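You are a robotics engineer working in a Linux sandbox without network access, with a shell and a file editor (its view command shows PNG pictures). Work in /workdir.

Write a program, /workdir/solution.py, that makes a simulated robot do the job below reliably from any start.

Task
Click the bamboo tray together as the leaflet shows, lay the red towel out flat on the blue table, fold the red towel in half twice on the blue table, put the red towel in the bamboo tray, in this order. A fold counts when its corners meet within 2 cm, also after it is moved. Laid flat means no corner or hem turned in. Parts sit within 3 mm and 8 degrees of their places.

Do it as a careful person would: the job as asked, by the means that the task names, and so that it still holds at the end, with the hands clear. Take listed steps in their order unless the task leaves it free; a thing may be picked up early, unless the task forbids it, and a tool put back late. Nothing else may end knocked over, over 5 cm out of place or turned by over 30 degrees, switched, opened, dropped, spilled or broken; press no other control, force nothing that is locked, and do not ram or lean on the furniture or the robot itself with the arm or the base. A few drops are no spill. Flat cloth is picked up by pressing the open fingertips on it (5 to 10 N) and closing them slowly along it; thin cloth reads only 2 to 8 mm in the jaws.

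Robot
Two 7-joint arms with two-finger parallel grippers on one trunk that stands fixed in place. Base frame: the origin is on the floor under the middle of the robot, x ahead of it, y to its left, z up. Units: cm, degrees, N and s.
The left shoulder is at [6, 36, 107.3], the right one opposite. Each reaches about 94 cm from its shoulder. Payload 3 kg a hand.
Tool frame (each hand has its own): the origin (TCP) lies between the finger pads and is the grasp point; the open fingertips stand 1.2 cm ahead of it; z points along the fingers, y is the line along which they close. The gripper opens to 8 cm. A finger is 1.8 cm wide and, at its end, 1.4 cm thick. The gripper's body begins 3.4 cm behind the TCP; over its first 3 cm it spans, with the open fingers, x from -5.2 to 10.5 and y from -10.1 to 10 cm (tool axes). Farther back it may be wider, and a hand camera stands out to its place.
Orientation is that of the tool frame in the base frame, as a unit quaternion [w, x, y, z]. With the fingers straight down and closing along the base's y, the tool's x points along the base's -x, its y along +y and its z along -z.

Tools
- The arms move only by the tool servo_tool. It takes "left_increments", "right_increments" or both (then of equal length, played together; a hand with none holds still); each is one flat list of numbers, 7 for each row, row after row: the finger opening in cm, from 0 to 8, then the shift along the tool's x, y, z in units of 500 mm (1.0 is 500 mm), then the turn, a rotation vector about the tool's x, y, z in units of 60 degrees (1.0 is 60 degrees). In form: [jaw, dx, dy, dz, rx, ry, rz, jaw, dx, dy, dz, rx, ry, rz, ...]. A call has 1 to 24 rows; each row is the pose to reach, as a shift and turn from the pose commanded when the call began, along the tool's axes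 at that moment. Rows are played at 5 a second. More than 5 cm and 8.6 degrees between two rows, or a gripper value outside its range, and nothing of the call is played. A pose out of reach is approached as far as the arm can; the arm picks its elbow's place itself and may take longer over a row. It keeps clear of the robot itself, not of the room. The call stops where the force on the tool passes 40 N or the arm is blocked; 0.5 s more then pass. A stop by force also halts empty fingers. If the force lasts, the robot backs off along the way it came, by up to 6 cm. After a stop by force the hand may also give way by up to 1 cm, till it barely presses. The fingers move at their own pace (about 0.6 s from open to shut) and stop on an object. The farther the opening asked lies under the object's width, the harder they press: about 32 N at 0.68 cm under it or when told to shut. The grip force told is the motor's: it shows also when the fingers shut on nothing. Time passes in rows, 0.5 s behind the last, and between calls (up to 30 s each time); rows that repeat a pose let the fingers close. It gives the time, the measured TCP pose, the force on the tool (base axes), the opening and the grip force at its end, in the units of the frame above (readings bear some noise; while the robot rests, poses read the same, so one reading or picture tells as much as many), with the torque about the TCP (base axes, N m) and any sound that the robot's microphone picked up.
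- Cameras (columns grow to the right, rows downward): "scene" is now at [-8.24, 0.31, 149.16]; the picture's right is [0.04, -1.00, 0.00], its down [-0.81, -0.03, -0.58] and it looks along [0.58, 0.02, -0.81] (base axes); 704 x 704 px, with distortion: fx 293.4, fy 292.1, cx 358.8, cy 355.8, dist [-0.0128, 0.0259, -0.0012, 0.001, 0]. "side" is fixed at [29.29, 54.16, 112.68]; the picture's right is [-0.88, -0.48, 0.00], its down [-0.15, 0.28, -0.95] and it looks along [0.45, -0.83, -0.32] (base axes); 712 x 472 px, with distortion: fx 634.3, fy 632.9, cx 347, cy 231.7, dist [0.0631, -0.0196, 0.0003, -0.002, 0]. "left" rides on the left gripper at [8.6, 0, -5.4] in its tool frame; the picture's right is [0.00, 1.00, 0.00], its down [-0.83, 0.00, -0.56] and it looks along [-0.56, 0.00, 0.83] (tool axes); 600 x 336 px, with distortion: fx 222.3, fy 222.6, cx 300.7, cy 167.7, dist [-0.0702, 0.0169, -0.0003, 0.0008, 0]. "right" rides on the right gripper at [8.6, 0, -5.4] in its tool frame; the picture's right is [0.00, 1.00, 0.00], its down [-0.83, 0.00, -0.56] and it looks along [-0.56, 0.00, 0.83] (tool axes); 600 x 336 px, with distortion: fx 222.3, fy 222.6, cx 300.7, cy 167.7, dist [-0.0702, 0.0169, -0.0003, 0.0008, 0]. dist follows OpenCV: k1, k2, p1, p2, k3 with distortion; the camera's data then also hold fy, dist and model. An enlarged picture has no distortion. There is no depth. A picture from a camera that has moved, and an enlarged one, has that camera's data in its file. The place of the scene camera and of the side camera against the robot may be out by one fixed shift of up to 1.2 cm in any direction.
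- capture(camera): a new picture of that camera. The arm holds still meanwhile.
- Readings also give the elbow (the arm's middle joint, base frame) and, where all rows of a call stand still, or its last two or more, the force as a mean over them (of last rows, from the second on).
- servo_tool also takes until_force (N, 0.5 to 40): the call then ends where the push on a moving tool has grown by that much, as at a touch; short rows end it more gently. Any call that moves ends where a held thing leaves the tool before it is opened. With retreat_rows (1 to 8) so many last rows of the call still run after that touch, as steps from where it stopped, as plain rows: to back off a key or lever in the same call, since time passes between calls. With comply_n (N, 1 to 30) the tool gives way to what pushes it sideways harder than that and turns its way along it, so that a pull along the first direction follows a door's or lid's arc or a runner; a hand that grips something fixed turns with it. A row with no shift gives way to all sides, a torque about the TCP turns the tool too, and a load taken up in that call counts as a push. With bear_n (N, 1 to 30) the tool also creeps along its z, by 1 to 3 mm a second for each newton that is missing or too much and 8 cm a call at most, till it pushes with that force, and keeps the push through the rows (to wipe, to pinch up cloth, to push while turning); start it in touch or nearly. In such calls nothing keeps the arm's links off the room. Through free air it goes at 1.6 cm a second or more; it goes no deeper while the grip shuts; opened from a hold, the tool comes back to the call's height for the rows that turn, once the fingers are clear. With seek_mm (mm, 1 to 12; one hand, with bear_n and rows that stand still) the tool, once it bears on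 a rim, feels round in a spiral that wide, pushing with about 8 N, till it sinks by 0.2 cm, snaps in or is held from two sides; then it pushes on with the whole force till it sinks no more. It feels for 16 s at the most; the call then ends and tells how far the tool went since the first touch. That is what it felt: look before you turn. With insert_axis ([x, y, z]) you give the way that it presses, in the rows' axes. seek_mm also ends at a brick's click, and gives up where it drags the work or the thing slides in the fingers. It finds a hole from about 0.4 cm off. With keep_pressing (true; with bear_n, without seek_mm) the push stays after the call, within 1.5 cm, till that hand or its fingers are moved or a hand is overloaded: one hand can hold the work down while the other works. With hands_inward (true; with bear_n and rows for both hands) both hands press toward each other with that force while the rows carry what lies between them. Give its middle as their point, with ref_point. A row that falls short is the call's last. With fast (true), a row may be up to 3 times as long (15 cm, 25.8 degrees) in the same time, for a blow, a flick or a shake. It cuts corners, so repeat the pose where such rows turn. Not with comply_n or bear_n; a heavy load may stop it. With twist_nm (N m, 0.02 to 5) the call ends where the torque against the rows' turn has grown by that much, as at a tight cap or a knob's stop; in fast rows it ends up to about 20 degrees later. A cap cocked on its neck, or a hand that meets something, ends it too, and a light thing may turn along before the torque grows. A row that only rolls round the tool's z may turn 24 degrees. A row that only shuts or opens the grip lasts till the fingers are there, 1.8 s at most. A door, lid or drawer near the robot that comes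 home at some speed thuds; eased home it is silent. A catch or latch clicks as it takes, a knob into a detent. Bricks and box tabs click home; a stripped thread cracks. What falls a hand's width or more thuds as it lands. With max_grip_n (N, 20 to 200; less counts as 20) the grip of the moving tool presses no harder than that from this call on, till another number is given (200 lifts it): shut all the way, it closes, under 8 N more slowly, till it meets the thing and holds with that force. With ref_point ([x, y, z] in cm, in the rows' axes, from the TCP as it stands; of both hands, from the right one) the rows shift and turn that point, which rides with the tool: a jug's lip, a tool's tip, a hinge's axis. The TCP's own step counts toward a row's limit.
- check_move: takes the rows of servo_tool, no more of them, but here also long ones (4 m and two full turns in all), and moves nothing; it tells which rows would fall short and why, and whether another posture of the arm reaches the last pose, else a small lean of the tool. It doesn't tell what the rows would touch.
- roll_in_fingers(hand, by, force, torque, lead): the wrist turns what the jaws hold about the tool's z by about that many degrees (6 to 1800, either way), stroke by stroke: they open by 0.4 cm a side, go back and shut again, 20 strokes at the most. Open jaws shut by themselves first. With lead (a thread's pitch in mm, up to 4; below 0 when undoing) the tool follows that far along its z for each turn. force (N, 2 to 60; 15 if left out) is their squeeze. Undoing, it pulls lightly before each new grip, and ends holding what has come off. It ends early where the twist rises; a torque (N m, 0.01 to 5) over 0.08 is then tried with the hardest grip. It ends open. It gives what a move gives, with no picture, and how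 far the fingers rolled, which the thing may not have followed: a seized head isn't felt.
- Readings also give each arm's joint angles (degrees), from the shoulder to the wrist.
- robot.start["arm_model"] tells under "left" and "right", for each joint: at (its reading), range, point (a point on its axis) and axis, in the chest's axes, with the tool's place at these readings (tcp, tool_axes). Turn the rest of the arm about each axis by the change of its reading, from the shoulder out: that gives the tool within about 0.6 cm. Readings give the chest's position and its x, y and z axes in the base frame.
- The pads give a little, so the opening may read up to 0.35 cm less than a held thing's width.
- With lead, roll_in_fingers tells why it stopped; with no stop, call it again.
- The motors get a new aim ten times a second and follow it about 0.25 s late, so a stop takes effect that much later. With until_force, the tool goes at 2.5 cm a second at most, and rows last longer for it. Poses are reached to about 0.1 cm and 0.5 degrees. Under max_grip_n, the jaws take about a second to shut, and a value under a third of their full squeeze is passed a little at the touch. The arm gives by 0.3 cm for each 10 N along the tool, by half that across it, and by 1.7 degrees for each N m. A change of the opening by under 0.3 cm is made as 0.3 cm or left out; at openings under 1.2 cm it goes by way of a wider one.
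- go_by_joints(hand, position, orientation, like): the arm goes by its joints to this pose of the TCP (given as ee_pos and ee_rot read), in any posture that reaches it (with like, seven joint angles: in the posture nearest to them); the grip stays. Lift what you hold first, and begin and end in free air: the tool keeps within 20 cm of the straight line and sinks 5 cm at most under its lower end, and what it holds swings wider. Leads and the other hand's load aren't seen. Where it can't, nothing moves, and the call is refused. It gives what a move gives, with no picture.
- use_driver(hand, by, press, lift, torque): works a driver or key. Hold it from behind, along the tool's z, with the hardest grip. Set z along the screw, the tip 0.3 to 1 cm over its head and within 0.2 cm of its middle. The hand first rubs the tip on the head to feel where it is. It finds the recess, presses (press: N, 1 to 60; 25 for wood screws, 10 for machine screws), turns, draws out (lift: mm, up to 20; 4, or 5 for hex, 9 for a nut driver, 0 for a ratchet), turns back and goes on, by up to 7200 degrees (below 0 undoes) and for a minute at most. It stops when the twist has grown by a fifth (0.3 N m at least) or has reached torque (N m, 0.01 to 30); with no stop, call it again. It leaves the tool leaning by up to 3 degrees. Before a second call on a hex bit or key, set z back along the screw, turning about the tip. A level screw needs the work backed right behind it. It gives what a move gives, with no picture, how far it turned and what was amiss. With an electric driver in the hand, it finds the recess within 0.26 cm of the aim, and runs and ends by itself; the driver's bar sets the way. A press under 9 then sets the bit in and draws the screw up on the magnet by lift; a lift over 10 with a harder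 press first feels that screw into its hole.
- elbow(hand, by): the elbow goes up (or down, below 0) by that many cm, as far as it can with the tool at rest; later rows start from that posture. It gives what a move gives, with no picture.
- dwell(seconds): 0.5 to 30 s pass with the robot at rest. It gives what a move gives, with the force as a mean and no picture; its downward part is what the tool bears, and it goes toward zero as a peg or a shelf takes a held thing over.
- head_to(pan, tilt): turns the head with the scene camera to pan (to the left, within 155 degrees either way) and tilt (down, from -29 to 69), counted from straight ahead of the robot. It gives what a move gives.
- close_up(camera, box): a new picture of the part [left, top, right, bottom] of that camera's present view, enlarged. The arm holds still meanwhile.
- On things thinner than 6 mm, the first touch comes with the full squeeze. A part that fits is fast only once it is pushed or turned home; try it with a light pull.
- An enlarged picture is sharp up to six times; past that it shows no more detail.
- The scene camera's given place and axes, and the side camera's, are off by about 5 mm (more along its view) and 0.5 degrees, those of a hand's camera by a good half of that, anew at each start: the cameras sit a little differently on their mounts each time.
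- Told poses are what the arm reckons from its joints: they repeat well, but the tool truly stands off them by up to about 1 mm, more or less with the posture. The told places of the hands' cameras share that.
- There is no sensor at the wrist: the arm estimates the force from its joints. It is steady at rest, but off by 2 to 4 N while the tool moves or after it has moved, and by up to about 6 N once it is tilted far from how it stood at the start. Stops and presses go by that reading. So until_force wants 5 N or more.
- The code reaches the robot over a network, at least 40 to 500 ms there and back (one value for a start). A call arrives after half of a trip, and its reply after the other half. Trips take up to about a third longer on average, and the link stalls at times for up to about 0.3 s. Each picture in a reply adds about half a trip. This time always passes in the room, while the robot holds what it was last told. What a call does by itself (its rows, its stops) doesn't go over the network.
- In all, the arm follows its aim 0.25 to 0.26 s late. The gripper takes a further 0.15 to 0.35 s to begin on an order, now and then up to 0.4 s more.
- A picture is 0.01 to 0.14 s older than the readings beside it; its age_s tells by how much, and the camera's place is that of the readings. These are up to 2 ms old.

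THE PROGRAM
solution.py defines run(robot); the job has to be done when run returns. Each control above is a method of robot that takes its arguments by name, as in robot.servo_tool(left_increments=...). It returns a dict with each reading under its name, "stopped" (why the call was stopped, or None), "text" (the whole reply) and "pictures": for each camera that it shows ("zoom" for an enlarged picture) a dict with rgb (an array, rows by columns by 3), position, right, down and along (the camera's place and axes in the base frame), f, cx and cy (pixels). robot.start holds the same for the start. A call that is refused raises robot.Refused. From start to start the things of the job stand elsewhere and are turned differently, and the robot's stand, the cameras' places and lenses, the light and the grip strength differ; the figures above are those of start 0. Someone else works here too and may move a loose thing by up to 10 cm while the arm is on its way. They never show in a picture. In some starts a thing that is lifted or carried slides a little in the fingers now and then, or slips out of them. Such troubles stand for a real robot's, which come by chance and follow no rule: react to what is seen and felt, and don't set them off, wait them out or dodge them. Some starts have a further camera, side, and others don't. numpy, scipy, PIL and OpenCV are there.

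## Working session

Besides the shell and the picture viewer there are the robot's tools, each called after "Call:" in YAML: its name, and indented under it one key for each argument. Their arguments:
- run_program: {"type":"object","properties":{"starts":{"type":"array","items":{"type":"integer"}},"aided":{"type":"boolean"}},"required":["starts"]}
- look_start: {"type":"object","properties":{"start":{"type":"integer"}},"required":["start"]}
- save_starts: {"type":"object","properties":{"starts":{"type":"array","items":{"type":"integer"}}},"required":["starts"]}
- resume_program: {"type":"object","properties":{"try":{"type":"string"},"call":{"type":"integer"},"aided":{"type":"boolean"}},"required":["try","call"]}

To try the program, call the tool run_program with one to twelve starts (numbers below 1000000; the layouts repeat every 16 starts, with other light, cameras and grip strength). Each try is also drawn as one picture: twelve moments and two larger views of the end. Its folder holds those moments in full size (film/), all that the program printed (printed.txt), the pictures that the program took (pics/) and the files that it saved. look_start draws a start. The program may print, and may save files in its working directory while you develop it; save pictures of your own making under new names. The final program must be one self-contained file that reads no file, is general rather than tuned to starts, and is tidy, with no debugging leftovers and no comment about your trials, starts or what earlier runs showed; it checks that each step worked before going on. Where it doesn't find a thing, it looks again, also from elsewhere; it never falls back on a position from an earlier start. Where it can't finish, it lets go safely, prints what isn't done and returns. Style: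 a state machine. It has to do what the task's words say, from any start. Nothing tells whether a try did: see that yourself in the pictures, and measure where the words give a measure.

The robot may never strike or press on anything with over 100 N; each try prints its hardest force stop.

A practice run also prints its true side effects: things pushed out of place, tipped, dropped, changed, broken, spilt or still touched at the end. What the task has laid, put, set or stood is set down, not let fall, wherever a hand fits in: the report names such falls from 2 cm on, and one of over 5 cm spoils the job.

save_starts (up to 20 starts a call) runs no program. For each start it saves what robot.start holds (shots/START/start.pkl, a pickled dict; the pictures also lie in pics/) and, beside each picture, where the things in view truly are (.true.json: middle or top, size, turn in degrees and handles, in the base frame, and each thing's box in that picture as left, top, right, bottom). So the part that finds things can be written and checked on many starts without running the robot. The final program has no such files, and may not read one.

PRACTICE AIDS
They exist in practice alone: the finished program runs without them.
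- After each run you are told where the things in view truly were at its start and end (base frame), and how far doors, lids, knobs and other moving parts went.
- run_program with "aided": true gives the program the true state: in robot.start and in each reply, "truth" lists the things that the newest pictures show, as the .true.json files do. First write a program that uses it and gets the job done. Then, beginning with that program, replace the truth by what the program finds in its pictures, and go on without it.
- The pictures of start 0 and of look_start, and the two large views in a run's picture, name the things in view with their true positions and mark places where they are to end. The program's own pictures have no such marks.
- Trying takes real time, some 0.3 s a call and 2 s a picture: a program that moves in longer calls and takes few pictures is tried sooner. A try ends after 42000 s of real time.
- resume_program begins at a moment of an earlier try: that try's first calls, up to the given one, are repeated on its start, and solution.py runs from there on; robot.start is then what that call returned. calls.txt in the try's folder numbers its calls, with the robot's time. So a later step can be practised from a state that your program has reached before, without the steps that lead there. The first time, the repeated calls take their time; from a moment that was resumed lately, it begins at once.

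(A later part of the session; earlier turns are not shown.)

```bash
cd /workdir && sed -n 330,700p src/i_towel.py
```

```text
        return self.judge_towel

    def drag(self):
        """Draw the open towel, by a side that leads, toward where it is folded."""
        towel, options = self.towel, []
        middle, edges = towel.corners.mean(0), np.roll(towel.corners, -1, 0) - towel.corners
        wanted = [self.front + 20.5, np.clip(middle[1], self.middle - 1, self.middle + 9), TOP] - middle
        swing = self.swing()
        for side, edge in enumerate(map(unit, edges)):
            ahead = max(0, wanted @ np.cross(edge, Z))
            way = ahead * np.cross(edge, Z) + np.clip(wanted @ edge, -ahead - 2, ahead + 2) * edge
            for cost, hold in self.holds_at(self.corner_points(side, 2.5, 2.2), ANY_WAY):
                goal = hold.at(*carry(shift(*(middle + way)) @ turn(Z, swing), hold.middle - middle), way=hold.way + swing)
                goal = easiest(goal.at(span=hold.span + 0.5))
                options.append((cost + self.effort(goal) + np.linalg.norm(wanted - way) - ahead / 5, [hold, goal]))
        option = self.cheapest(options)
        if option is None:
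            return self.spread
        self.tug(*option[1])
        self.in_vain = ()
        return self.judge_towel

    def aloft(self, hold):
        """A hold high enough for the towel to hang free, with the reach to draw the hands apart."""
        return airborne(hold.at(self.front + 18.7, 3, TOP + 50, span=WIDTH + 1)).at(span=hold.span)

    def corner_hold(self, along, across):
        """The best hold for lifting the towel: by a short side with clean corners, best of all one that has trailed."""
        towel, options = self.towel, []
        for side in range(4):
            flaws = np.minimum(towel.flaws[[side, (side + 1) % 4]], 15).sum()
            merit = 14 * (side == self.trailing) - 8 * ((side + 2) % 4 == self.trailing)
            merit += 5 * (side % 2 != towel.first) - flaws / 4
            for cost, hold in self.holds_at(self.corner_points(side, along, across), [OUTWARD]):
                lifted = hold.at(z=TOP + 12)
                options.append((cost - merit + 6 * (hold.way > 150), [hold, lifted, *lifted.towards(self.aloft(hold))]))
        option = self.cheapest(options)
        if option is None:
            raise Trouble("no two corners of the towel are within reach")
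        return option[1][0]

    def stretch(self, high, span):
        """Draw the hands apart in one go, up to a span, till the edge between them is taut."""
        self.lead(high.at(span=span), step=max(0.3, (span - high.span) / 44), until_force=5)
        log("  stretched", self.as_held(high).span, self.arms.width("left"), self.arms.width("right"))  #DEV
        return high.at(span=self.as_held(high).span - 0.5)

    def spread(self):
        """Lift the towel by two corners, draw them apart, and lay it down with the held edge leading."""
        arms, heaped = self.arms, self.towel.area < 0.4 * LENGTH * WIDTH
        if heaped:
            arms.travel({"left": looking_at(self.towel.cloth.mean(0), 38, 180, 22)})
            self.towel = Outline(self.eyes.hand("left"), self, TOP + 0.8)
            log("  from above", self.towel.corners[:, :2].ravel(), self.towel.flaws)  #DEV
            arms.park()
        hold = self.corner_hold(1.5, 1.8) if heaped else self.corner_hold(V.along, V.across)
        log("  hold", hold, "trailing", self.trailing)  #DEV
        leads = np.sign((hold.middle - self.towel.cloth.mean(0)) @ toward(hold.way + 90))
        hold = self.pinch(hold).at(z=TOP + 12)
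        V.peek(self)  #DEV
        self.trailing, self.tugs, self.areas = None, 0, ()
        self.lead(hold, *hold.towards(self.aloft(hold)))
        high = self.stretch(self.aloft(hold), WIDTH + 1)
        V.peek(self)  #DEV
        if high.span > WIDTH - 0.5:
            square = airborne(high.at(y=self.middle + 5, z=TOP + 40, way=90))
            self.lead(*map(airborne, high.towards(square)))
            high = self.stretch(square, LENGTH - 2)
        across, size = high.at(high.middle[0] - 1.8 * heaped, z=LOW + 0.3, way=0), LENGTH - 5 * heaped
        leftward = [(airborne(across.at(y=y)), RIGHT, size) for y in (34.5, 32, 29.5)]
        rightward = [(easiest(across.at(y=y)), LEFT, size) for y in (-5.5, -3, -0.5, -8)]
        nearward = [(easiest(high.at(self.front + x, self.middle + 5, way=90)), FAR, WIDTH) for x in (6.5, 4.5)]
        sideways = leftward + rightward if leads > 0 else rightward + leftward
        self.trailing = self.lay(high, sideways + nearward if 22 < high.span < WIDTH else nearward)
        self.face *= -leads if self.trailing == LEFT else leads
        self.in_vain = ()
        return self.judge_towel

    def lay(self, high, manners):
        """Lay the hanging towel down in the first manner (last hold, trailing side, length) that the arms manage."""
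        for end, trailing, size in manners:
            way = toward(90 * trailing)
            there, down = laying(high, end, way, size)
            if self.arms.can_follow({hand: [hold.pose(hand) for hold in there + down] for hand in HANDS}):
                break
        log("  lay", down[-1], trailing)  #DEV
        self.lead(*there, rest=5)
        log("  there", *[(self.arms.reading[h + "_elbow"], np.round(self.arms.reading[h + "_joint angles"]).astype(int).tolist()) for h in HANDS])  #DEV
        self.lead(*down, step=2.5, enough=any)
        V.peek(self, "left")  #DEV
        if self.towel.area > 0.6 * LENGTH * WIDTH and max(map(self.arms.width, HANDS)) < 0.33:
            self.unpinch(way)
        else:
            self.arms.grip(HANDS, PINCH)
        self.arms.rise(HANDS, 12)
        return trailing

    def crease_hold(self):
        """The hold at both ends of the flat towel's short middle line."""
        towel, first = self.towel, self.towel.first
        ends = [(towel.corners[k] + towel.corners[(k + 1) % 4]) / 2 for k in (first, first + 2)]
        right, left = sorted(ends, key=lambda end: end @ toward(20))
        middle, way = (left + right) / 2, unit(left - right)
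        along = (towel.cloth - middle)[np.abs((towel.cloth - middle) @ np.cross(Z, way)) < 1] @ way
        middle += (along.min() + along.max()) / 2 * way + (LOW + 0.25 - TOP) * Z
        return Hold(middle - 0.15 * np.cross(Z, way), bearing(way) + V.skew * self.face, np.ptp(along) - 5, ALONG, -19 * way)

    def fold(self):
        """Lift the towel by its short middle line till both halves hang, and lay them down sideways."""
        hold = self.crease_hold()
        bow = (hold.middle - self.towel.corners.mean(0)) @ toward(hold.way)
        log("  crease", hold, "bow", bow)  #DEV
        self.tries += 1
        hold = self.pinch(hold.at(span=hold.span - 0.9 * (self.tries % 2 == 0)))
        V.peek(self)  #DEV
        if max(map(self.arms.width, HANDS)) > 0.38 and self.tries < 5:
            self.unpinch(0 * Y)
            self.arms.rise(HANDS, 12)
            self.tugs, self.areas = 0, ()
            return self.judge_towel
        hold = hold.at(z=TOP + 26.5, span=hold.span + 0.3)
        high = hold.at(self.front + MARGIN + WIDTH / 2 + max(bow, 0) / 2, self.middle + 22, way=0, lean=-16 * X - 14 * Y)
        touch = high.at(y=self.middle + 8, z=TOP + 18.5, lean=-18 * X - 5 * Y)
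        low = high.at(y=self.middle - 10.5, z=LOW + 0.25, lean=-21 * X + 7 * Y)
        self.lead(hold)
        self.lead(*hold.towards(high))
        self.lead(high.at(y=self.middle + 16, z=TOP + 22.5), touch, *touch.towards(low), low.at(y=self.middle - 12.5))
        V.peek(self, "left")  #DEV
        self.arms.grip(HANDS, 3.0)
        self.folds, self.depths, self.trailing = 1, None, None
        self.lead(low.at(y=self.middle - 16, z=LOW + 1.75), low.at(y=self.middle - 16, z=TOP + 14), step=2)
        return self.judge_towel

    def draw_to_edge(self):
        """Slide the folded towel till its front edge stands out over the table's."""
        left, right = self.front_edge()
        way, middle = bearing(left - right), (left + right) / 2
        inset = 4.6 if middle[0] > self.front - OVERHANG else self.depths.mean() - 4.6
        hold = easiest(Hold(middle + inset * toward(way - 90), way, np.linalg.norm(left - right) - 5, OUTWARD, 0 * X))
        self.tug(hold, hold.at(self.front - OVERHANG + inset, way=90))
        return self.judge_towel

    def scoop(self):
        """Get a finger of each hand under the cloth that overhangs the table, and shut the other down on it."""
        arms, (left, right), wide = self.arms, self.front_edge(), 6.5
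        room = ramp(self.front, 30.5, 35)       # close to the robot's body the hands stand steeper and dip less
        lean = 37 + 8 * room

        def under(x, z, opening=wide):
            lower = np.array([self.front + x, (left + right)[1] / 2, TOP + z])
            return Hold(lower + turn(Y, -lean)[:3, 0] * opening / 2, 90, (left - right)[1] - 2 * BESIDE, OUTWARD, -lean * X)

        arms.travel(under(-4, 14).at(lean=0 * X).poses(), jaw=wide)
        arms.follow({hand: [pose] for hand, pose in under(-4, 10).poses().items()})
        for hand, like in zip(HANDS, ([25, 0, 12, 160, -120, 30, 63], [8, 20, 40, 140, -103, 45, 46])):
            arms.repose(hand, under(-4, 10).pose(hand), like)
        self.lead(under(-4, -1.2 - 2.3 * room), under(-2.5, -2.3 - 1.2 * room), under(-0.6, -2.8 - 0.7 * room),
                  under(-0.45, 0.1), under(0.1, 0.6), step=1.5)
        openings = [*np.arange(wide - 0.8, 1.25, -0.8), 0, 0, 0]
        arms.play({hand: [(now, under(0.1, 0.6, before).pose(hand)) for before, now in zip([wide] + openings, openings)]
                   for hand in HANDS})
        log("  clamped", [(arms.width(h), arms.force(h)) for h in HANDS], tips(arms.pose("left")))  #DEV
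        V.peek(self, "left")  #DEV
        if min(map(arms.width, HANDS)) < 0.1 + 0.08 * self.folds:
            arms.grip(HANDS, 2.0)
            self.lead(under(-3, 3.5, 2.0), step=1.5)
            self.withdraw(under(-3, 3.5, 2.0))
            raise Trouble("not all layers of the towel are in the fingers")
        hold = under(0, 5, 0)
        self.lead(hold)
        return hold

    def withdraw(self, hold):
        """Raise the open hands from the table's edge and set them upright."""
        self.lead(hold.at(z=TOP + 10), hold.at(self.front + 10, z=TOP + 18, lean=0 * X), step=4)

    def fold_again(self):
        """Lift the towel by its front edge, lay it down with the back edge in front, and fold the one onto the other."""
        x, free, hold = self.front, WIDTH - TAKEN + 0.4, self.scoop()
        up = hold.at(x - 4.5, z=TOP + free + 2.5, lean=0 * X)
        self.lead(up.at(x + 3, lean=-10 * X))
        self.lead(up, step=1.5, rest=3)
        out = hold.at(x + MARGIN + free - V.loss, z=TOP + 14, lean=-10 * X)
        self.lead(up.at(z=TOP + free - 5), up.at(x + 6, z=TOP + free - 8), out, step=2.5)
        for _ in range(3):
            view = self.eyes.scene((x - 8, x + 30), (out.middle[1] - 22, out.middle[1] + 22))
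            left, right = map(Outline(view, self).square_corner, (0, 1))
            log("  out", view.n, TAKEN, tips(self.arms.pose("left")), "tail", left, right, *true_towel(view))  #DEV
            short = x + MARGIN - min(left[0], right[0])
            if short < 1.6:
                break
            out = out.at(out.middle[0] + short)
            self.lead(out, step=1.5)
        way = bearing(left - right)
        if abs(way - 90) > 12 or abs(short) > 4 or abs(np.linalg.norm(left - right) - LENGTH / 2) > 3:
            raise Trouble("the towel does not trail straight from the hands")
        edge, back = left - (hold.span / 2 + BESIDE - 0.45) * toward(way), toward(way - 90)

        def over(along, z, lean):
            return hold.at(*(edge + along * back + z * Z), way=way, lean=-lean * back)

        end = TAKEN + V.back
        self.lead(over(WIDTH / 2, 14.5, 18), over(end + 3, 4.8, 38), over(end, 1.9, 38), step=2.5)
        V.peek(self, "left")  #DEV
        self.arms.grip(HANDS, 1.3)
        self.folds, self.depths = 2, None
        self.lead(over(end - 4, 4.5, 38), step=1.5)
        self.withdraw(over(end - 4, 4.5, 38))
        return self.judge_towel

    def stow(self):
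        """Bring the tray up, take the folded towel by its open edges and lay it in."""
        if not self.bring_tray(np.mean(self.front_edge(), 0)[1] - 32.5):
            return self.judge_towel
        hold, (x, y, _) = self.scoop(), spot(self.tray)
        splay = 7 * ramp(-y, 27, 32)        # far to the right, the wrists have to make room for each other
        high = hold.at(self.front + 4, z=TOP + 25, lean=-15 * X + np.outer([splay, -splay], Y))
        way = wrap(bearing(self.tray[:3, 0]), 90, 180)

        def over(along, z):
            return high.at(*(np.array([x, y, TOP + z]) + along * toward(way - 90)), way=way)

        self.lead(high, over(V.far, 25), rest=4)
        self.lead(over(V.far, 17.5), over(V.near, 3.3), step=2)
        V.peek(self, "left")  #DEV
        self.arms.grip(HANDS, 1.6)
        self.laid_in = True
        self.lead(over(-7.6, 3.6), over(-8.2, 14), step=1.5)
        return self.check_stowed

    def check_stowed(self):
        """See that the towel lies folded within the tray's walls."""
        towel = self.see_towel(TOP + RIM)
        within = in_tray(self.tray, towel.cloth, -2).mean()
        log("  within", within)  #DEV
        V.finish(self)  #DEV
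        if within > 0.95 and 0.75 < towel.area / (LENGTH * WIDTH / 4) < 1.45:
            return None
        self.laid_in = within > 0.1
        return self.give_up if self.laid_in else self.clear_table

    def put_towel_down(self):
        """Take an empty hand away, lower cloth that is still held onto the table, and let go of it."""
        arms = self.arms
        holding = [hand for hand in HANDS if self.holds_cloth(hand)]
        for hand in HANDS:
            if arms.reading[hand + "_elbow"][0] < -14:
                arms.repose(hand, raised(arms.pose(hand), 5), easy_posture(hand))
        arms.follow({hand: [raised(arms.pose(hand), 0 if hand in holding else 8)] for hand in HANDS}, step=2)
        if not holding:
            return
        self.face, self.trailing = 0, None
        arms.park([hand for hand in HANDS if hand not in holding])
        now, y = np.mean([tips(arms.pose(hand)) for hand in holding], 0), self.middle + 5 + 8 * sum(map(SIDE.get, holding))

        def upright(*points):
            """Paths that bring the middle of the hands' hold through points."""
            return {hand: [motion(np.r_[(tips(pose) - now) * [1, 1, 0] + point, -slant(pose)]) @ shift(*-tips(pose)) @ pose
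                           for point in points] for hand in holding for pose in [arms.pose(hand)]}

        high = now[2] > TOP + 16
        down = upright([self.front + 18, y, TOP + 2] if high else [*now[:2], TOP + 2])
        if high:
            arms.follow(upright([*now[:2], max(now[2], TOP + 26)], [self.front + 24, y, TOP + 42], [self.front + 18, y, TOP + 14]), step=3)
        arms.follow(down, step=1.5, until_force=12)
        arms.grip(holding, PINCH)
        arms.rise(holding, 12)
```

```bash
cd /workdir && cat src/z_job.py src/e_arms.py
```

```text
# ---------------------------------------------------------------- the job

ATTEMPTS = 12                   # how often one step is tried


class Job(Assembly, Laundry):
    """The state machine: each state is a method that gives the next state, or None at the end."""

    calibrated = False

    def carry_on(self):
        """Go on with the first step that is not done yet."""
        if not self.calibrated:
            return self.look_round
        if len(self.seated) < len(SITES):
            return self.find_parts
        return self.check_stowed if self.laid_in else self.clear_table

    def recover(self):
        """Put down what the hands hold and take them out of the way."""
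        if len(self.seated) == len(SITES):
            self.put_towel_down()
        else:
            self.put_part_down()
            if self.loose and self.loose[0][0] == self.kind and self.arms.pose("right")[2, 3] < TOP + 30:
                return self.find_again
        self.arms.park(jaw=8.0)
        return self.carry_on

    def give_up(self):
        """Say what is left to do, and leave the work in a safe state."""
        steps = [f"click in the {kind}" for k, (kind, _) in enumerate(SITES) if k not in self.seated]
        steps += ["lay the towel flat", "fold it", "fold it again", "put it in the tray"][self.folds + bool(self.folds):]
        print("Not done: " + ", ".join(steps) + ".")
        try:
            self.recover()
            self.arms.park()
        except (Trouble, self.arms.robot.Refused) as trouble:
            print(f"The hands could not be taken clear: {trouble}")

    def work(self):
        state, visits = self.carry_on, collections.Counter()
        while state:
            key = state.__name__, len(self.seated)
            visits[key] += state not in (self.carry_on, self.judge_towel, self.smooth)
            if state not in (self.carry_on, self.judge_towel): log("==", *key)  #DEV
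            if V.over(self): return  #DEV
            if visits[key] > ATTEMPTS:
                return self.give_up()
            try:
                state = state()
            except (Trouble, self.arms.robot.Refused) as trouble:
                print(f"{state.__name__}: {trouble}")
                log("TROUBLE", trouble)  #DEV
                state = self.recover


def run(robot):
    Job(robot).work()


# ---------------------------------------------------------------- arms

def hand_at(point, heading, lean=0.0):
    """Fingers down, the camera on the side of the heading; with lean the wrist moves to that side."""
    return shift(*point) @ turn(Z, heading) @ turn(X, 180) @ turn(Y, -lean)


def tips_at(point, heading, lean=np.zeros(3)):
    """The fingertips at a point; lean is a level vector, in degrees, along which the wrist leans over."""
    return motion(np.r_[point, np.cross(Z, lean)]) @ hand_at(TIP * Z, heading)


def tips(pose):
    return carry(pose, TIP * Z)


def raised(pose, height):
    return shift(0, 0, height) @ pose


def shoulder(hand):
    return np.array([6.0, 36.0 * SIDE[hand], 107.3])


def easy_posture(hand):
    return [27 * SIDE[hand], -42, 0, 155, 0, 67, 26 * SIDE[hand]]


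def slant(pose):
    """The rotation vector that tips a tool from straight down to its direction."""
    axis = np.cross(-Z, pose[:3, 2])
    return unit(axis + 1e-9 * X) * np.degrees(np.arccos(np.clip(-pose[2, 2], -1, 1)))


def winding(hand, pose):
    """How far the wrist is wound outward from the camera facing its shoulder; about -120 to 210 is in reach."""
    upright = motion(np.r_[0, 0, 0, -slant(pose)]) @ pose
    return wrap(-SIDE[hand] * (bearing(upright[:3, 0]) - bearing(shoulder(hand) - spot(pose))), 45)


def outreach(hand, pose):
    """From the shoulder to the wrist."""
    return carry(pose, -21 * Z) - shoulder(hand)


def strain(hand, pose):
    """Zero for a pose that the arm reaches with ease, about 1 at its limits."""
    stretch = np.linalg.norm(outreach(hand, pose))
    return (max(0, stretch - 72, 31 - stretch) / 5) ** 2 + max(0, (abs(winding(hand, pose) - 45) - 120) / 35) ** 2


def reaching(hand, point):
    """How a wrist has to lean toward its shoulder for the fingertips to reach a point with ease."""
    way = unit((shoulder(hand) - point) * [1, 1, 0])
    return way * next((lean for lean in range(0, 70, 2)
                       if np.linalg.norm(outreach(hand, tips_at(point, 0, lean * way))) < 71), 70)


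def fingers(opening):
    inner = opening / 2
    return [Prism([(-1.05, side * y, z) for y, z in ((inner, TIP), (inner + 1.4, TIP), (inner + 2.6, -3.4), (inner, -3.4))],
                  2.1 * X) for side in (1, -1)]


def touching(pose, opening):
    """A pose raised or lowered till its lowest fingertip just meets the table."""
    return raised(pose, TOP - carry(pose, grid((-0.9, 0.9), (-opening / 2 - 1.4, opening / 2 + 1.4), [TIP]))[:, 2].min())


def hand_shape(opening):
    return Shape([box((-5.2, 5.2), (-10.1, 10.1), (-10, -3.4)), box((5, 10.5), (-2.5, 2.5), (-10, -3.4)),
                  box((-5.5, 5.5), (-5.5, 5.5), (-28, -10)), *fingers(opening)], pitch=0.8)


def gap(shape, pose, others):
    """The least distance from a shape to other things (shape, pose); below zero where they overlap."""
    least = np.inf
    for other, other_pose in others:
        between = inverse(other_pose) @ pose
        least = min(least, other.distance(carry(between, shape.points)).min(),
                    shape.distance(carry(inverse(between), other.points)).min())
    return least


class Arms:
    """Moves the hands through poses of the base frame."""

    def __init__(self, robot):
        self.robot, self.reading = robot, robot.start
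        self.jaw = dict.fromkeys(HANDS, 8.0)
        self.clicks = 0             # how often something was heard to click home

    def pose(self, hand):
        pose = shift(*self.reading[hand + "_ee_pos"])
        pose[:3, :3] = Rotation.from_quat(np.roll(self.reading[hand + "_ee_rot"], -1)).as_matrix()
        return pose

    def width(self, hand):
        return self.reading[hand + "_gripper_width"]

    def force(self, hand):
        return np.array(self.reading[hand + "_wrist_force"])

    def increments(self, plan):
        return {hand + "_increments": [float(value) for jaw, pose in rows
                                       for value in (jaw, *difference(self.pose(hand), pose) / np.repeat([50, 60], 3))]
                for hand, rows in plan.items()}

    def play(self, plan, **options):
        """One call of rows (opening, pose) for each hand in the plan; tells whether it ran to its end."""
        self.reading = self.robot.servo_tool(**self.increments(plan), **options)
        self.jaw.update({hand: rows[-1][0] for hand, rows in plan.items()})
        self.clicks += bool(re.search("heard:.*(snap|click)", self.reading["text"]))
        note(self, plan, options)  #DEV
        if "left the tool" in (self.reading["stopped"] or ""):
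            raise Slip("what the hand held has slipped out of it")
        return not self.reading["stopped"]

    def follow(self, paths, step=4.5, jaw=None, rest=0, **options):
        """Lead hands through their lists of poses, all together; tells whether they arrived."""
        self.jaw.update({hand: jaw for hand in paths if jaw is not None})
        limits = np.array([step, 20.0 if step > 5 else 8.0])
        if step > 5:
            options["fast"] = True
        waypoints = list(zip(*paths.values()))
        while waypoints:
            now, rows = [self.pose(hand) for hand in paths], []
            for goals in waypoints:
                count = max(1, *(int(np.ceil((apart(a, b) / limits).max() - 0.05)) for a, b in zip(now, goals)))
                rows += [[a @ motion(difference(a, b) * (k + 1) / count) for a, b in zip(now, goals)]
                         for k in range(count)]
                now = goals
            rows += rows[-1:] * rest if len(rows) + rest <= 24 else []
            rows, waypoints = rows[:24], rows[24:]
            plan = {hand: [(self.jaw[hand], row[k]) for row in rows] for k, hand in enumerate(paths)}
            if not self.play(plan, **options):
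                return False
            slack = [6, 20] if waypoints else [0.8, 3]
            if any(np.any(apart(self.pose(hand), plan[hand][-1][1]) > slack) for hand in paths):
                return False
        return True

    def can_follow(self, paths):
        """Whether the robot reckons that the hands get through their poses; nothing moves."""
        plan = {hand: [(self.jaw[hand], pose) for pose in poses] for hand, poses in paths.items()}
        try:
            text = self.robot.check_move(**self.increments(plan))["text"]
            if "fall short" in text: log("    check", text[:330])  #DEV
            return "fall short" not in text
        except self.robot.Refused as refusal:
            log("    check refused", refusal)  #DEV
            return False

    def move(self, hand, *poses, **options):
        return self.follow({hand: poses}, **options)

    def rise(self, hands, height, **options):
        return self.follow({hand: [raised(self.pose(hand), height)] for hand in hands}, **options)

    def grip(self, hands, opening, **options):
        self.play({hand: [(opening, self.pose(hand))] for hand in hands}, **options)

    def route(self, hand, goal, height):
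        """Poses up to a height, across with the wrist unwinding the way it can, and down to the goal."""
        start = self.pose(hand)
        a, b = (np.r_[spot(pose)[:2], max(height, pose[2, 3]), slant(pose), winding(hand, pose)] for pose in (start, goal))
        poses = []
        for share in np.linspace(0, 1, 4):
            state = a + (b - a) * share
            heading = bearing(shoulder(hand) - state[:3]) - SIDE[hand] * state[6]
            poses.append(motion(state[:6]) @ hand_at((0, 0, 0), heading))
        return poses + [goal]

    def travel(self, goals, height=TOP + 16, step=9.0, jaw=None):
        """Bring hands to poses in free air, changing an arm's posture if it falls short."""
        if not self.follow({hand: self.route(hand, goal, height) for hand, goal in goals.items()}, step, jaw, rest=1):
            if self.reading["stopped"]:
                raise Trouble("a hand was stopped on its way: " + self.reading["stopped"])
        for hand, goal in goals.items():
            if np.any(apart(self.pose(hand), goal) > [0.8, 3]) and not self.move(hand, goal):
                self.rise([hand], max(0, height + 6 - self.pose(hand)[2, 3]))
                self.repose(hand, raised(goal, max(0, height + 6 - goal[2, 3])))
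                if not self.move(hand, goal):
                    raise Trouble(f"the {hand} hand does not reach its goal")

    def repose(self, hand, goal, like=None):
        """Go to a pose by the joints, which frees an arm from an awkward posture."""
        w_last = Rotation.from_matrix(goal[:3, :3]).as_quat()
        try:
            self.reading = self.robot.go_by_joints(hand=hand, position=spot(goal).tolist(),
                                                   orientation=np.roll(w_last, 1).tolist(), **({"like": like} if like else {}))
            note(self, {}, "joints")  #DEV
        except self.robot.Refused as refusal:
            raise Trouble(f"the {hand} arm finds no posture: {refusal}")

    def reach_out(self, hand):
        """Swing an elbow forward over its shoulder; led round the outside, it could not follow the hand inward."""
        self.repose(hand, hand_at((68, 36 * SIDE[hand], 100), 180), [0, 17, 0, 106, 0, 57, 0])

    def park(self, hands=HANDS, jaw=None):
        """Take hands out to the sides, clear of the table and of the scene camera's view."""
        goals, step = {hand: hand_at((35, 50 * SIDE[hand], 108), 180) for hand in hands}, 9
        for hand, goal in goals.items():
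            if abs(self.reading[hand + "_joint angles"][0]) > 100 and self.reading[hand + "_elbow"][2] < 120:
                log("  low elbow", hand, self.reading[hand + "_elbow"], self.reading[hand + "_joint angles"])  #DEV
                step = 3
                self.rise([hand], max(0, TOP + 20 - self.pose(hand)[2, 3]), step=step)
                with contextlib.suppress(Trouble):
                    self.repose(hand, goal, easy_posture(hand))
        away = {hand: goal for hand, goal in goals.items() if np.any(apart(self.pose(hand), goal) > [1, 3])}
        if away:
            self.travel(away, TOP + 22, step, jaw)
        for hand, goal in goals.items():
            twisted = np.abs(np.subtract(self.reading[hand + "_joint angles"], easy_posture(hand))).max() > 60
            if twisted or SIDE[hand] * self.reading[hand + "_elbow"][1] < 27:
                self.repose(hand, goal, easy_posture(hand))
```

```bash
cd /workdir && cat src/d_find.py src/f_eyes.py src/g_place.py
```

```text
# ---------------------------------------------------------------- finding things

def cells(x, y, step, height=0.0):
    return grid(np.arange(*x, step), np.arange(*y, step), [height])


def on_table(table, points, margin=0.0):
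    local = carry(inverse(table), points)
    return (np.abs(local[..., 0] - TABLE_SIZE[0] / 2) < TABLE_SIZE[0] / 2 - margin) & (
        np.abs(local[..., 1]) < TABLE_SIZE[1] / 2 - margin)


def patches(view, wanted, height, step, join=1):
    """Connected patches of a mask on the level plane at a height, as points, largest first."""
    xs, ys = np.arange(15, 120, step), np.arange(-90, 90, step)
    points = grid(xs, ys, [height]).reshape(len(xs), len(ys), 3)
    mask = wanted(points, view.project(points)).astype(np.uint8)
    count, labels = cv2.connectedComponents(cv2.morphologyEx(mask, cv2.MORPH_CLOSE, disc(join)))
    return sorted((points[labels == k] for k in range(1, count)), key=len, reverse=True)


def find_table(view):
    """The table's pose: its origin is the middle of its front edge."""
    return search(view, TABLE, [shift(0, 0, TOP)], cells((20, 60), (-35, 35), 0.7), view.colour("table"), 0.7)


def find_leaflet(view, table):
    poses = [table @ turn(Z, yaw) for yaw in np.arange(-24, 25, 3.0)]
    return search(view, LEAFLET, poses, cells((28, 62), (-42, 42), 1.0), view.colour("paper"), 1.0)


def find_tray(view, table):
    colour = view.colour("tray")
    found = patches(view, lambda p, uv: (sample(colour, uv) > 0.5) & on_table(table, p, 2.5), TOP + RIM / 2, 0.5)
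    if not found:
        return None, 0.0
    (x, y), _, yaw = cv2.minAreaRect(found[0][:, :2].astype(np.float32))
    poses = [shift(x, y, TOP) @ turn(Z, yaw + quarter + extra) for quarter in range(0, 360, 90) for extra in (-3, 0, 3)]
    return search(view, TRAY, poses, cells((-4, 4.1), (-4, 4.1), 0.5), colour, 0.5, count=2)


def resting(kind, lying, yaw, floor=TOP):
    """The pose of a part whose middle is over the base origin, standing or lying on its side."""
    shape = SHAPES[kind]
    height = shape.high[1] if lying else shape.middle[2]
    return shift(0, 0, floor + height) @ turn(Z, yaw) @ turn(X, (94 if kind == "rail" else 90) * lying) @ shift(*-shape.middle)


def middle_of(kind, pose):
    return carry(pose, SHAPES[kind].middle)


def is_lying(pose):
    return pose[2, 2] < 0.7


def covered(view, things, margin):
    """A mask of the pixels that known things (shape, pose) take up, with a margin in pixels."""
    mask = np.zeros(view.light.shape, np.uint8)
    for shape, pose in things:
        for prism in shape.prisms:
            corners = view.project(carry(pose, prism.corners))
            cv2.fillConvexPoly(mask, cv2.convexHull(np.rint(np.clip(corners, -9999, 9999)).astype(np.int32)), 1)
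    return cv2.dilate(mask, disc(margin)) > 0


def towel_mask(view, scale):
    """The red of the towel and the cream lines in it, but not dark things that lie on it."""
    red = cv2.morphologyEx((view.colour("towel") > 0.5).astype(np.uint8), cv2.MORPH_OPEN, disc(1))
    around = blur(view.light * red, 2 * scale) / (blur(red.astype(np.float32), 2 * scale) + 1e-6)
    lines = (view.light > around + 0.1) | (view.colour("towel") > 0.2)
    return (cv2.morphologyEx(red, cv2.MORPH_CLOSE, disc(1.2 * scale)) > 0) & lines


def in_tray(tray, points, margin=0.0):
    local = carry(inverse(tray), points)
    return (np.abs(local[..., 0]) < 14.4 - margin) & (np.abs(local[..., 1]) < 11 - margin)


def part_colour(view, kind, point, tray):
    """Where a view has the colour of a part; in front of the tray, the part has to stand out from bamboo."""
    differs = ramp(view.red - 0.3 * view.yellow, 0.22, 0.27) if kind == "board" else ramp(view.yellow, 0.36, 0.26)
    return np.where(covered(view, [(TRAY, tray)], 0), differs, view.colour(kind, view.scale(point)))


def find_part(view, kind, middle, floor, region, tray, others):
    """The likeliest pose of a kind of part in a region of a floor, and its score; others are known things."""
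    scale = view.scale(middle)
    unexplained = ~covered(view, others + [(TRAY, tray)] * int(floor == TOP), 3)
    free = unexplained & ~towel_mask(view, scale)
    colour = part_colour(view, kind, middle, tray) * free
    edges = blur(np.abs(view.grain(1)) * free, 0.6 * scale)
    hint = (blur(colour, 1) > 0.5) & (edges > 0.06)
    if kind == "block":
        hint |= (edges > 0.15) & free & (view.colour("table") > 0.5)
    found = [(None, 0.0)]
    for lying in (False, True):
        poses = [resting(kind, lying, yaw, floor) for yaw in range(0, 360 if lying else 180, 5)]
        for patch in patches(view, lambda points, uv: sample(hint, uv) & region(points),
                             middle_of(kind, poses[0])[2], 0.45, 3)[:5]:
            if len(patch) > 15:
                found.append(search(view, SHAPES[kind], poses, patch * [1, 1, 0], colour, 0.45, 3, (), unexplained))
    return max(found, key=lambda item: item[1])


def widest_four(hull):
    """The four points of a convex ring that span the largest area: near left, near right, far right, far left."""
    lever = np.cross(hull[None, :, None] - hull[:, None, None], hull[None, None] - hull[:, None, None])[..., 2]
    a, c = np.unravel_index(np.ptp(lever, axis=2).argmax(), lever.shape[:2])
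    four = hull[[a, lever[a, c].argmin(), c, lever[a, c].argmax()]]
    return max((np.roll(four, k, 0) for k in range(4)),
               key=lambda ring: sum(corner @ toward(135 + 90 * k) for k, corner in enumerate(ring)))


class Outline:
    """The towel as it shows from above: its area, its four outermost corners in turn and how it fills them."""

    def __init__(self, view, place, height=TOP, step=0.25):
        xs, ys = np.arange(place.front - 12, place.front + 72, step), np.arange(-85, 85, step)
        points = grid(xs, ys, [height]).reshape(len(xs), len(ys), 3)
        uv = view.project(points).astype(np.float32)
        red, blue = (cv2.remap(view.colour(name).astype(np.float32), uv, None, cv2.INTER_LINEAR) > 0.5
                     for name in ("towel", "table"))
        red = cv2.morphologyEx(red.astype(np.uint8), cv2.MORPH_OPEN, disc(1))
        hem = (cv2.dilate(red, disc(1.3 / step)) > 0) & ~blue & place.bare(points, 0.4)
        mask = cv2.morphologyEx(red | hem, cv2.MORPH_CLOSE, disc(0.8 / step))
        rims, _ = cv2.findContours(mask, cv2.RETR_EXTERNAL, cv2.CHAIN_APPROX_NONE)
        rim = max(rims, key=cv2.contourArea, default=None)
        if rim is None or cv2.contourArea(rim) * step ** 2 < 60:
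            raise Trouble("the towel is not in sight")
        self.cloth = points[cv2.drawContours(0 * mask, [rim], 0, 1, -1) > 0]
        self.rim = points[rim[:, 0, 1], rim[:, 0, 0]]
        self.area = len(self.cloth) * step ** 2
        self.corners = widest_four(self.rim[cv2.convexHull(rim, returnPoints=False)[:, 0]])
        self.sides = np.linalg.norm(np.roll(self.corners, -1, 0) - self.corners, axis=1)
        self.first = int(self.sides[1::2].sum() > self.sides[::2].sum())        # the first long side
        within = np.linalg.norm(self.cloth - self.corners[:, None], axis=2) < 7
        self.flaws = np.abs(within.sum(1) * step ** 2 - 43)
        self.dent = -Prism(self.corners - Z * 50, Z * 100).distance(self.rim).min()

    def square_corner(self, k):
        """A corner of an outline that lies square to the table, from the two edges that meet in it."""
        near = self.rim[np.linalg.norm(self.rim - self.corners[k], axis=1) < 6]
        outward = toward(135 + 90 * k).round() + Z
        return np.sort(near * outward, 0)[-len(near) // 3:].mean(0) * outward


# ---------------------------------------------------------------- cameras

class Eyes:
    """Takes pictures and keeps what is learnt about each camera: its mounting error and the table's tint."""

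    def __init__(self, robot, arms):
        self.robot, self.arms = robot, arms
        self.error = {camera: np.zeros(6) for camera in ("scene", *HANDS)}
        self.tint, self.full = {}, dict(robot.start["pictures"])

    def aim_head(self, pan, tilt):
        self.robot.head_to(pan=pan, tilt=tilt)
        self.full["scene"] = self.robot.capture(camera="scene")["pictures"]["scene"]

    def take(self, camera, corners=None):
        height, width = self.full[camera]["rgb"].shape[:2]
        corners = np.clip([0, 0, width, height] if corners is None else corners, 0, [width, height] * 2)
        reply = self.robot.close_up(camera=camera, box=[int(value) for value in corners])
        view = View(reply["pictures"]["zoom"], self.error[camera], self.tint.get(camera))
        self.tint[camera] = view.tint
        keep(self, camera, view, reply)  #DEV
        return view

    def scene(self, x, y):
        """The scene camera's view of a stretch of the table."""
        uv = View(self.full["scene"], self.error["scene"], np.zeros(2)).project(grid(x, y, (TOP, TOP + 6)))
        return self.take("scene", np.r_[uv.min(0), uv.max(0)])

    def hand(self, hand):
        self.arms.reading = self.robot.dwell(seconds=0.5)
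        return self.take(hand, (70, 0, 530, 258))


def looking_at(point, distance, heading, lean):
    """The pose of a hand whose camera has a point in the middle of its picture."""
    pose = hand_at((0, 0, 0), heading, lean)
    return placed(pose, np.asarray(point) - carry(pose, np.array([8.6, 0, -5.4]) + distance * np.array([-0.37, 0, 0.93])))


# ---------------------------------------------------------------- the workplace

# The leaflet's steps: the part and where it sits in the tray's frame.
SITES = [("board", shift(15.4, 0, FLOOR) @ turn(Z, 90)),
         ("block", shift(-15.4, 0, FLOOR) @ turn(Z, 90)),
         ("rail", shift(0, 11.7, RIM)),
         ("rail", shift(0, -11.7, RIM))]
SURE = 1.0                      # score of a thing that is seen well
HALF_TURN = turn(Z, 180)


class Workplace:
    """What is known of the table and the things on it, and the states that find them."""

    def __init__(self, robot):
        self.arms = Arms(robot)
        self.eyes = Eyes(robot, self.arms)
        self.table = self.leaflet = self.tray = None
        self.seated = []            # indices of the sites that are done
        self.loose = []             # (kind, pose) of the parts on the table, the next one first
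        self.held = None            # pose of the held part in the frame of the right tool

    @property
    def front(self):
        return self.table[0, 3]

    def bare(self, points, margin):
        """Which points lie on the table, in front of the leaflet or beside it."""
        local = carry(inverse(self.leaflet), points)
        return on_table(self.table, points, margin) & ((local[..., 0] < -margin) | (np.abs(local[..., 1]) > 23 + margin))

    def seated_parts(self):
        return [(SHAPES[SITES[k][0]], self.tray @ SITES[k][1]) for k in self.seated]

    def surroundings(self, loose):
        return [(BEHIND_LEAFLET, self.leaflet)] + [(SHAPES[kind], pose) for kind, pose in loose]

    def obstacles(self):
        """All that a hand must keep clear of, but for the next part."""
        return self.surroundings(self.loose[1:]) + [(TRAY_WALLS, self.tray)] + self.seated_parts()

    def own_hand(self):
        return Shape(fingers(self.arms.width("right")), pitch=2), self.arms.pose("right")

    def look_round(self):
        """Find the table, the leaflet and the tray with the scene camera."""
        self.arms.park(jaw=8.0)
        for pan, tilt in ((0, 42), (-12, 46), (8, 38)):
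            self.eyes.aim_head(pan, tilt)
            view = self.eyes.scene((26, 118), (-84, 74))
            self.table, table_score = find_table(view)
            self.leaflet, _ = find_leaflet(view, self.table)
            self.tray, tray_score = find_tray(view, self.table)
            log("table", table_score, spot(self.table), "tray", tray_score)  #DEV
            if table_score > 0.5 and tray_score > SURE:
                return self.calibrate
        raise Trouble("the table and the tray are not in sight")

    def tray_in(self, view, hidden_by=()):
        """The tray's pose in a view, near its last one or as far off as someone may have moved it."""
        found = [search(view, TRAY, [self.tray @ turn(Z, yaw) for yaw in np.linspace(-1.5 * reach, 1.5 * reach, count)],
                        cells((-reach, reach + 0.1), (-reach, reach + 0.1), step), view.colour("tray"), step, 1, hidden_by)
                 for reach, count, step in ((2, 5, 0.25), (12, 13, 0.6))]
        pose, score = max(found, key=lambda item: item[1])
        log("  tray in view", view.n, score, difference(self.tray, pose)[[0, 1, 5]], versus(view, "tray", pose))  #DEV
        if score < SURE:
            raise Trouble("the tray is not where it was")
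        return pose

    def follow_tray(self):
        """Check with the scene camera whether the tray still stands where it did."""
        x, y, _ = spot(self.tray)
        pose = self.tray_in(self.eyes.scene((x - 30, x + 30), (y - 30, y + 30)), self.seated_parts())
        if np.any(apart(pose, self.tray) > [0.8, 2]):
            self.tray = pose

    def calibrate(self):
        """Learn the mounting errors of the right hand's camera and the scene camera from the tray."""
        views, middle = [], np.minimum(spot(self.tray), [66, 99, 99])
        for distance, heading, lean, aside in ((40, 180, -10, (0, 4)), (28, 100, -15, (0, 0)),
                                               (28, 260, 10, (0, 0)), (20, 320, 0, (-8, 0))):
            self.arms.travel({"right": looking_at(middle + [*aside, RIM], distance, heading, lean)})
            views.append((self.eyes.hand("right"), [self.own_hand()]))
        self.tray = self.tray_in(*views[0])
        numbers, shares = fit(lambda n: [(view, view.told @ motion(n[:6]), TRAY, slid(self.tray, n[6:]), hidden)
                                         for view, hidden in views],
                              np.array([0.3, 0.3, 0.5, 0.35, 0.35, 0.35, 1, 1, 2]), (16, 10, 6, 4, 2.5, 1.5))
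        log("calibrated", numbers[:6], np.array(shares), versus(views[0][0], "tray", slid(self.tray, numbers[6:])))  #DEV
        if min(shares) < 0.5:
            return self.look_round
        self.eyes.error["right"], self.tray = numbers[:6], slid(self.tray, numbers[6:])
        self.arms.park(["right"])
        view = self.eyes.scene((26, 118), (-84, 74))
        numbers, shares = fit(lambda n: [(view, view.told @ motion(n[:6]), shape, pose, ()) for shape, pose in
                                         ((TRAY, self.tray), (TABLE, slid(self.table, n[6:])))],
                              np.array([0.9, 0.9, 0.9, 0.5, 0.5, 0.5, 2, 2, 0.2]), (9, 6, 4, 2.5, 1.5))
        log("scene", numbers[:6], np.array(shares), spot(slid(self.table, numbers[6:])))  #DEV
        if shares[0] < 0.5:
            return self.look_round
        self.eyes.error["scene"], self.table = numbers[:6], slid(self.table, numbers[6:])
        view.camera = view.told @ motion(numbers[:6])
        self.leaflet, _ = find_leaflet(view, self.table)
        self.calibrated = True
        return self.carry_on

    def way_is_clear(self, goal):
        way = np.r_[spot(goal)[:2] - spot(self.tray)[:2], wrap(bearing(goal[:3, 0]) - bearing(self.tray[:3, 0]))]
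        others = self.surroundings(self.loose)
        least = min(1.5, gap(TRAY, self.tray, others) - 0.1)
        return all(gap(TRAY, slid(self.tray, way * share), others) > least for share in np.linspace(0.1, 1, 10))

    def slide_tray(self, goal):
        """Take the tray by a side (its rail, once that is on) and slide it to a pose."""
        arms = self.arms
        grips = [shift(*spot(SITES[k][1])) @ hand_at((0, 0, 3.0 if k in self.seated else -0.2), heading)
                 for k in (2, 3) for heading in (0, 180)]
        swing = wrap(bearing(goal[:3, 0]) - bearing(self.tray[:3, 0]))
        others = self.surroundings(self.loose)

        def cost(grip):
            wound = abs(winding("right", goal @ grip) - winding("right", self.tray @ grip) - swing) > 120
            return 9 * wound + sum(strain("right", tray @ grip) + max(0, 1 - gap(hand_shape(4), tray @ grip, others))
                                   for tray in (self.tray, goal))

        grip = min(grips, key=cost)
        arms.travel({"right": raised(self.tray @ grip, 14)}, jaw=4.5)
        self.tray = self.tray_in(self.eyes.hand("right"), [self.own_hand(), *self.seated_parts()])
        arms.move("right", raised(self.tray @ grip, 3))
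        if not arms.move("right", self.tray @ grip, step=1.5, until_force=10):
            raise Trouble("the hand does not get down to the tray")
        arms.grip(["right"], 0)
        if abs(arms.width("right") - 1.4) > 0.35:
            raise Trouble("the tray is not in the fingers")
        way = np.r_[spot(goal)[:2] - spot(self.tray)[:2], wrap(bearing(goal[:3, 0]) - bearing(self.tray[:3, 0]))]
        arms.move("right", *(slid(self.tray, way * share) @ grip for share in np.linspace(0.1, 1, 10)), step=2)
        self.tray = slid(self.tray, way)
        arms.grip(["right"], 4.5)
        arms.rise(["right"], 14)
        self.tray = self.tray_in(self.eyes.hand("right"), [self.own_hand(), *self.seated_parts()])
```

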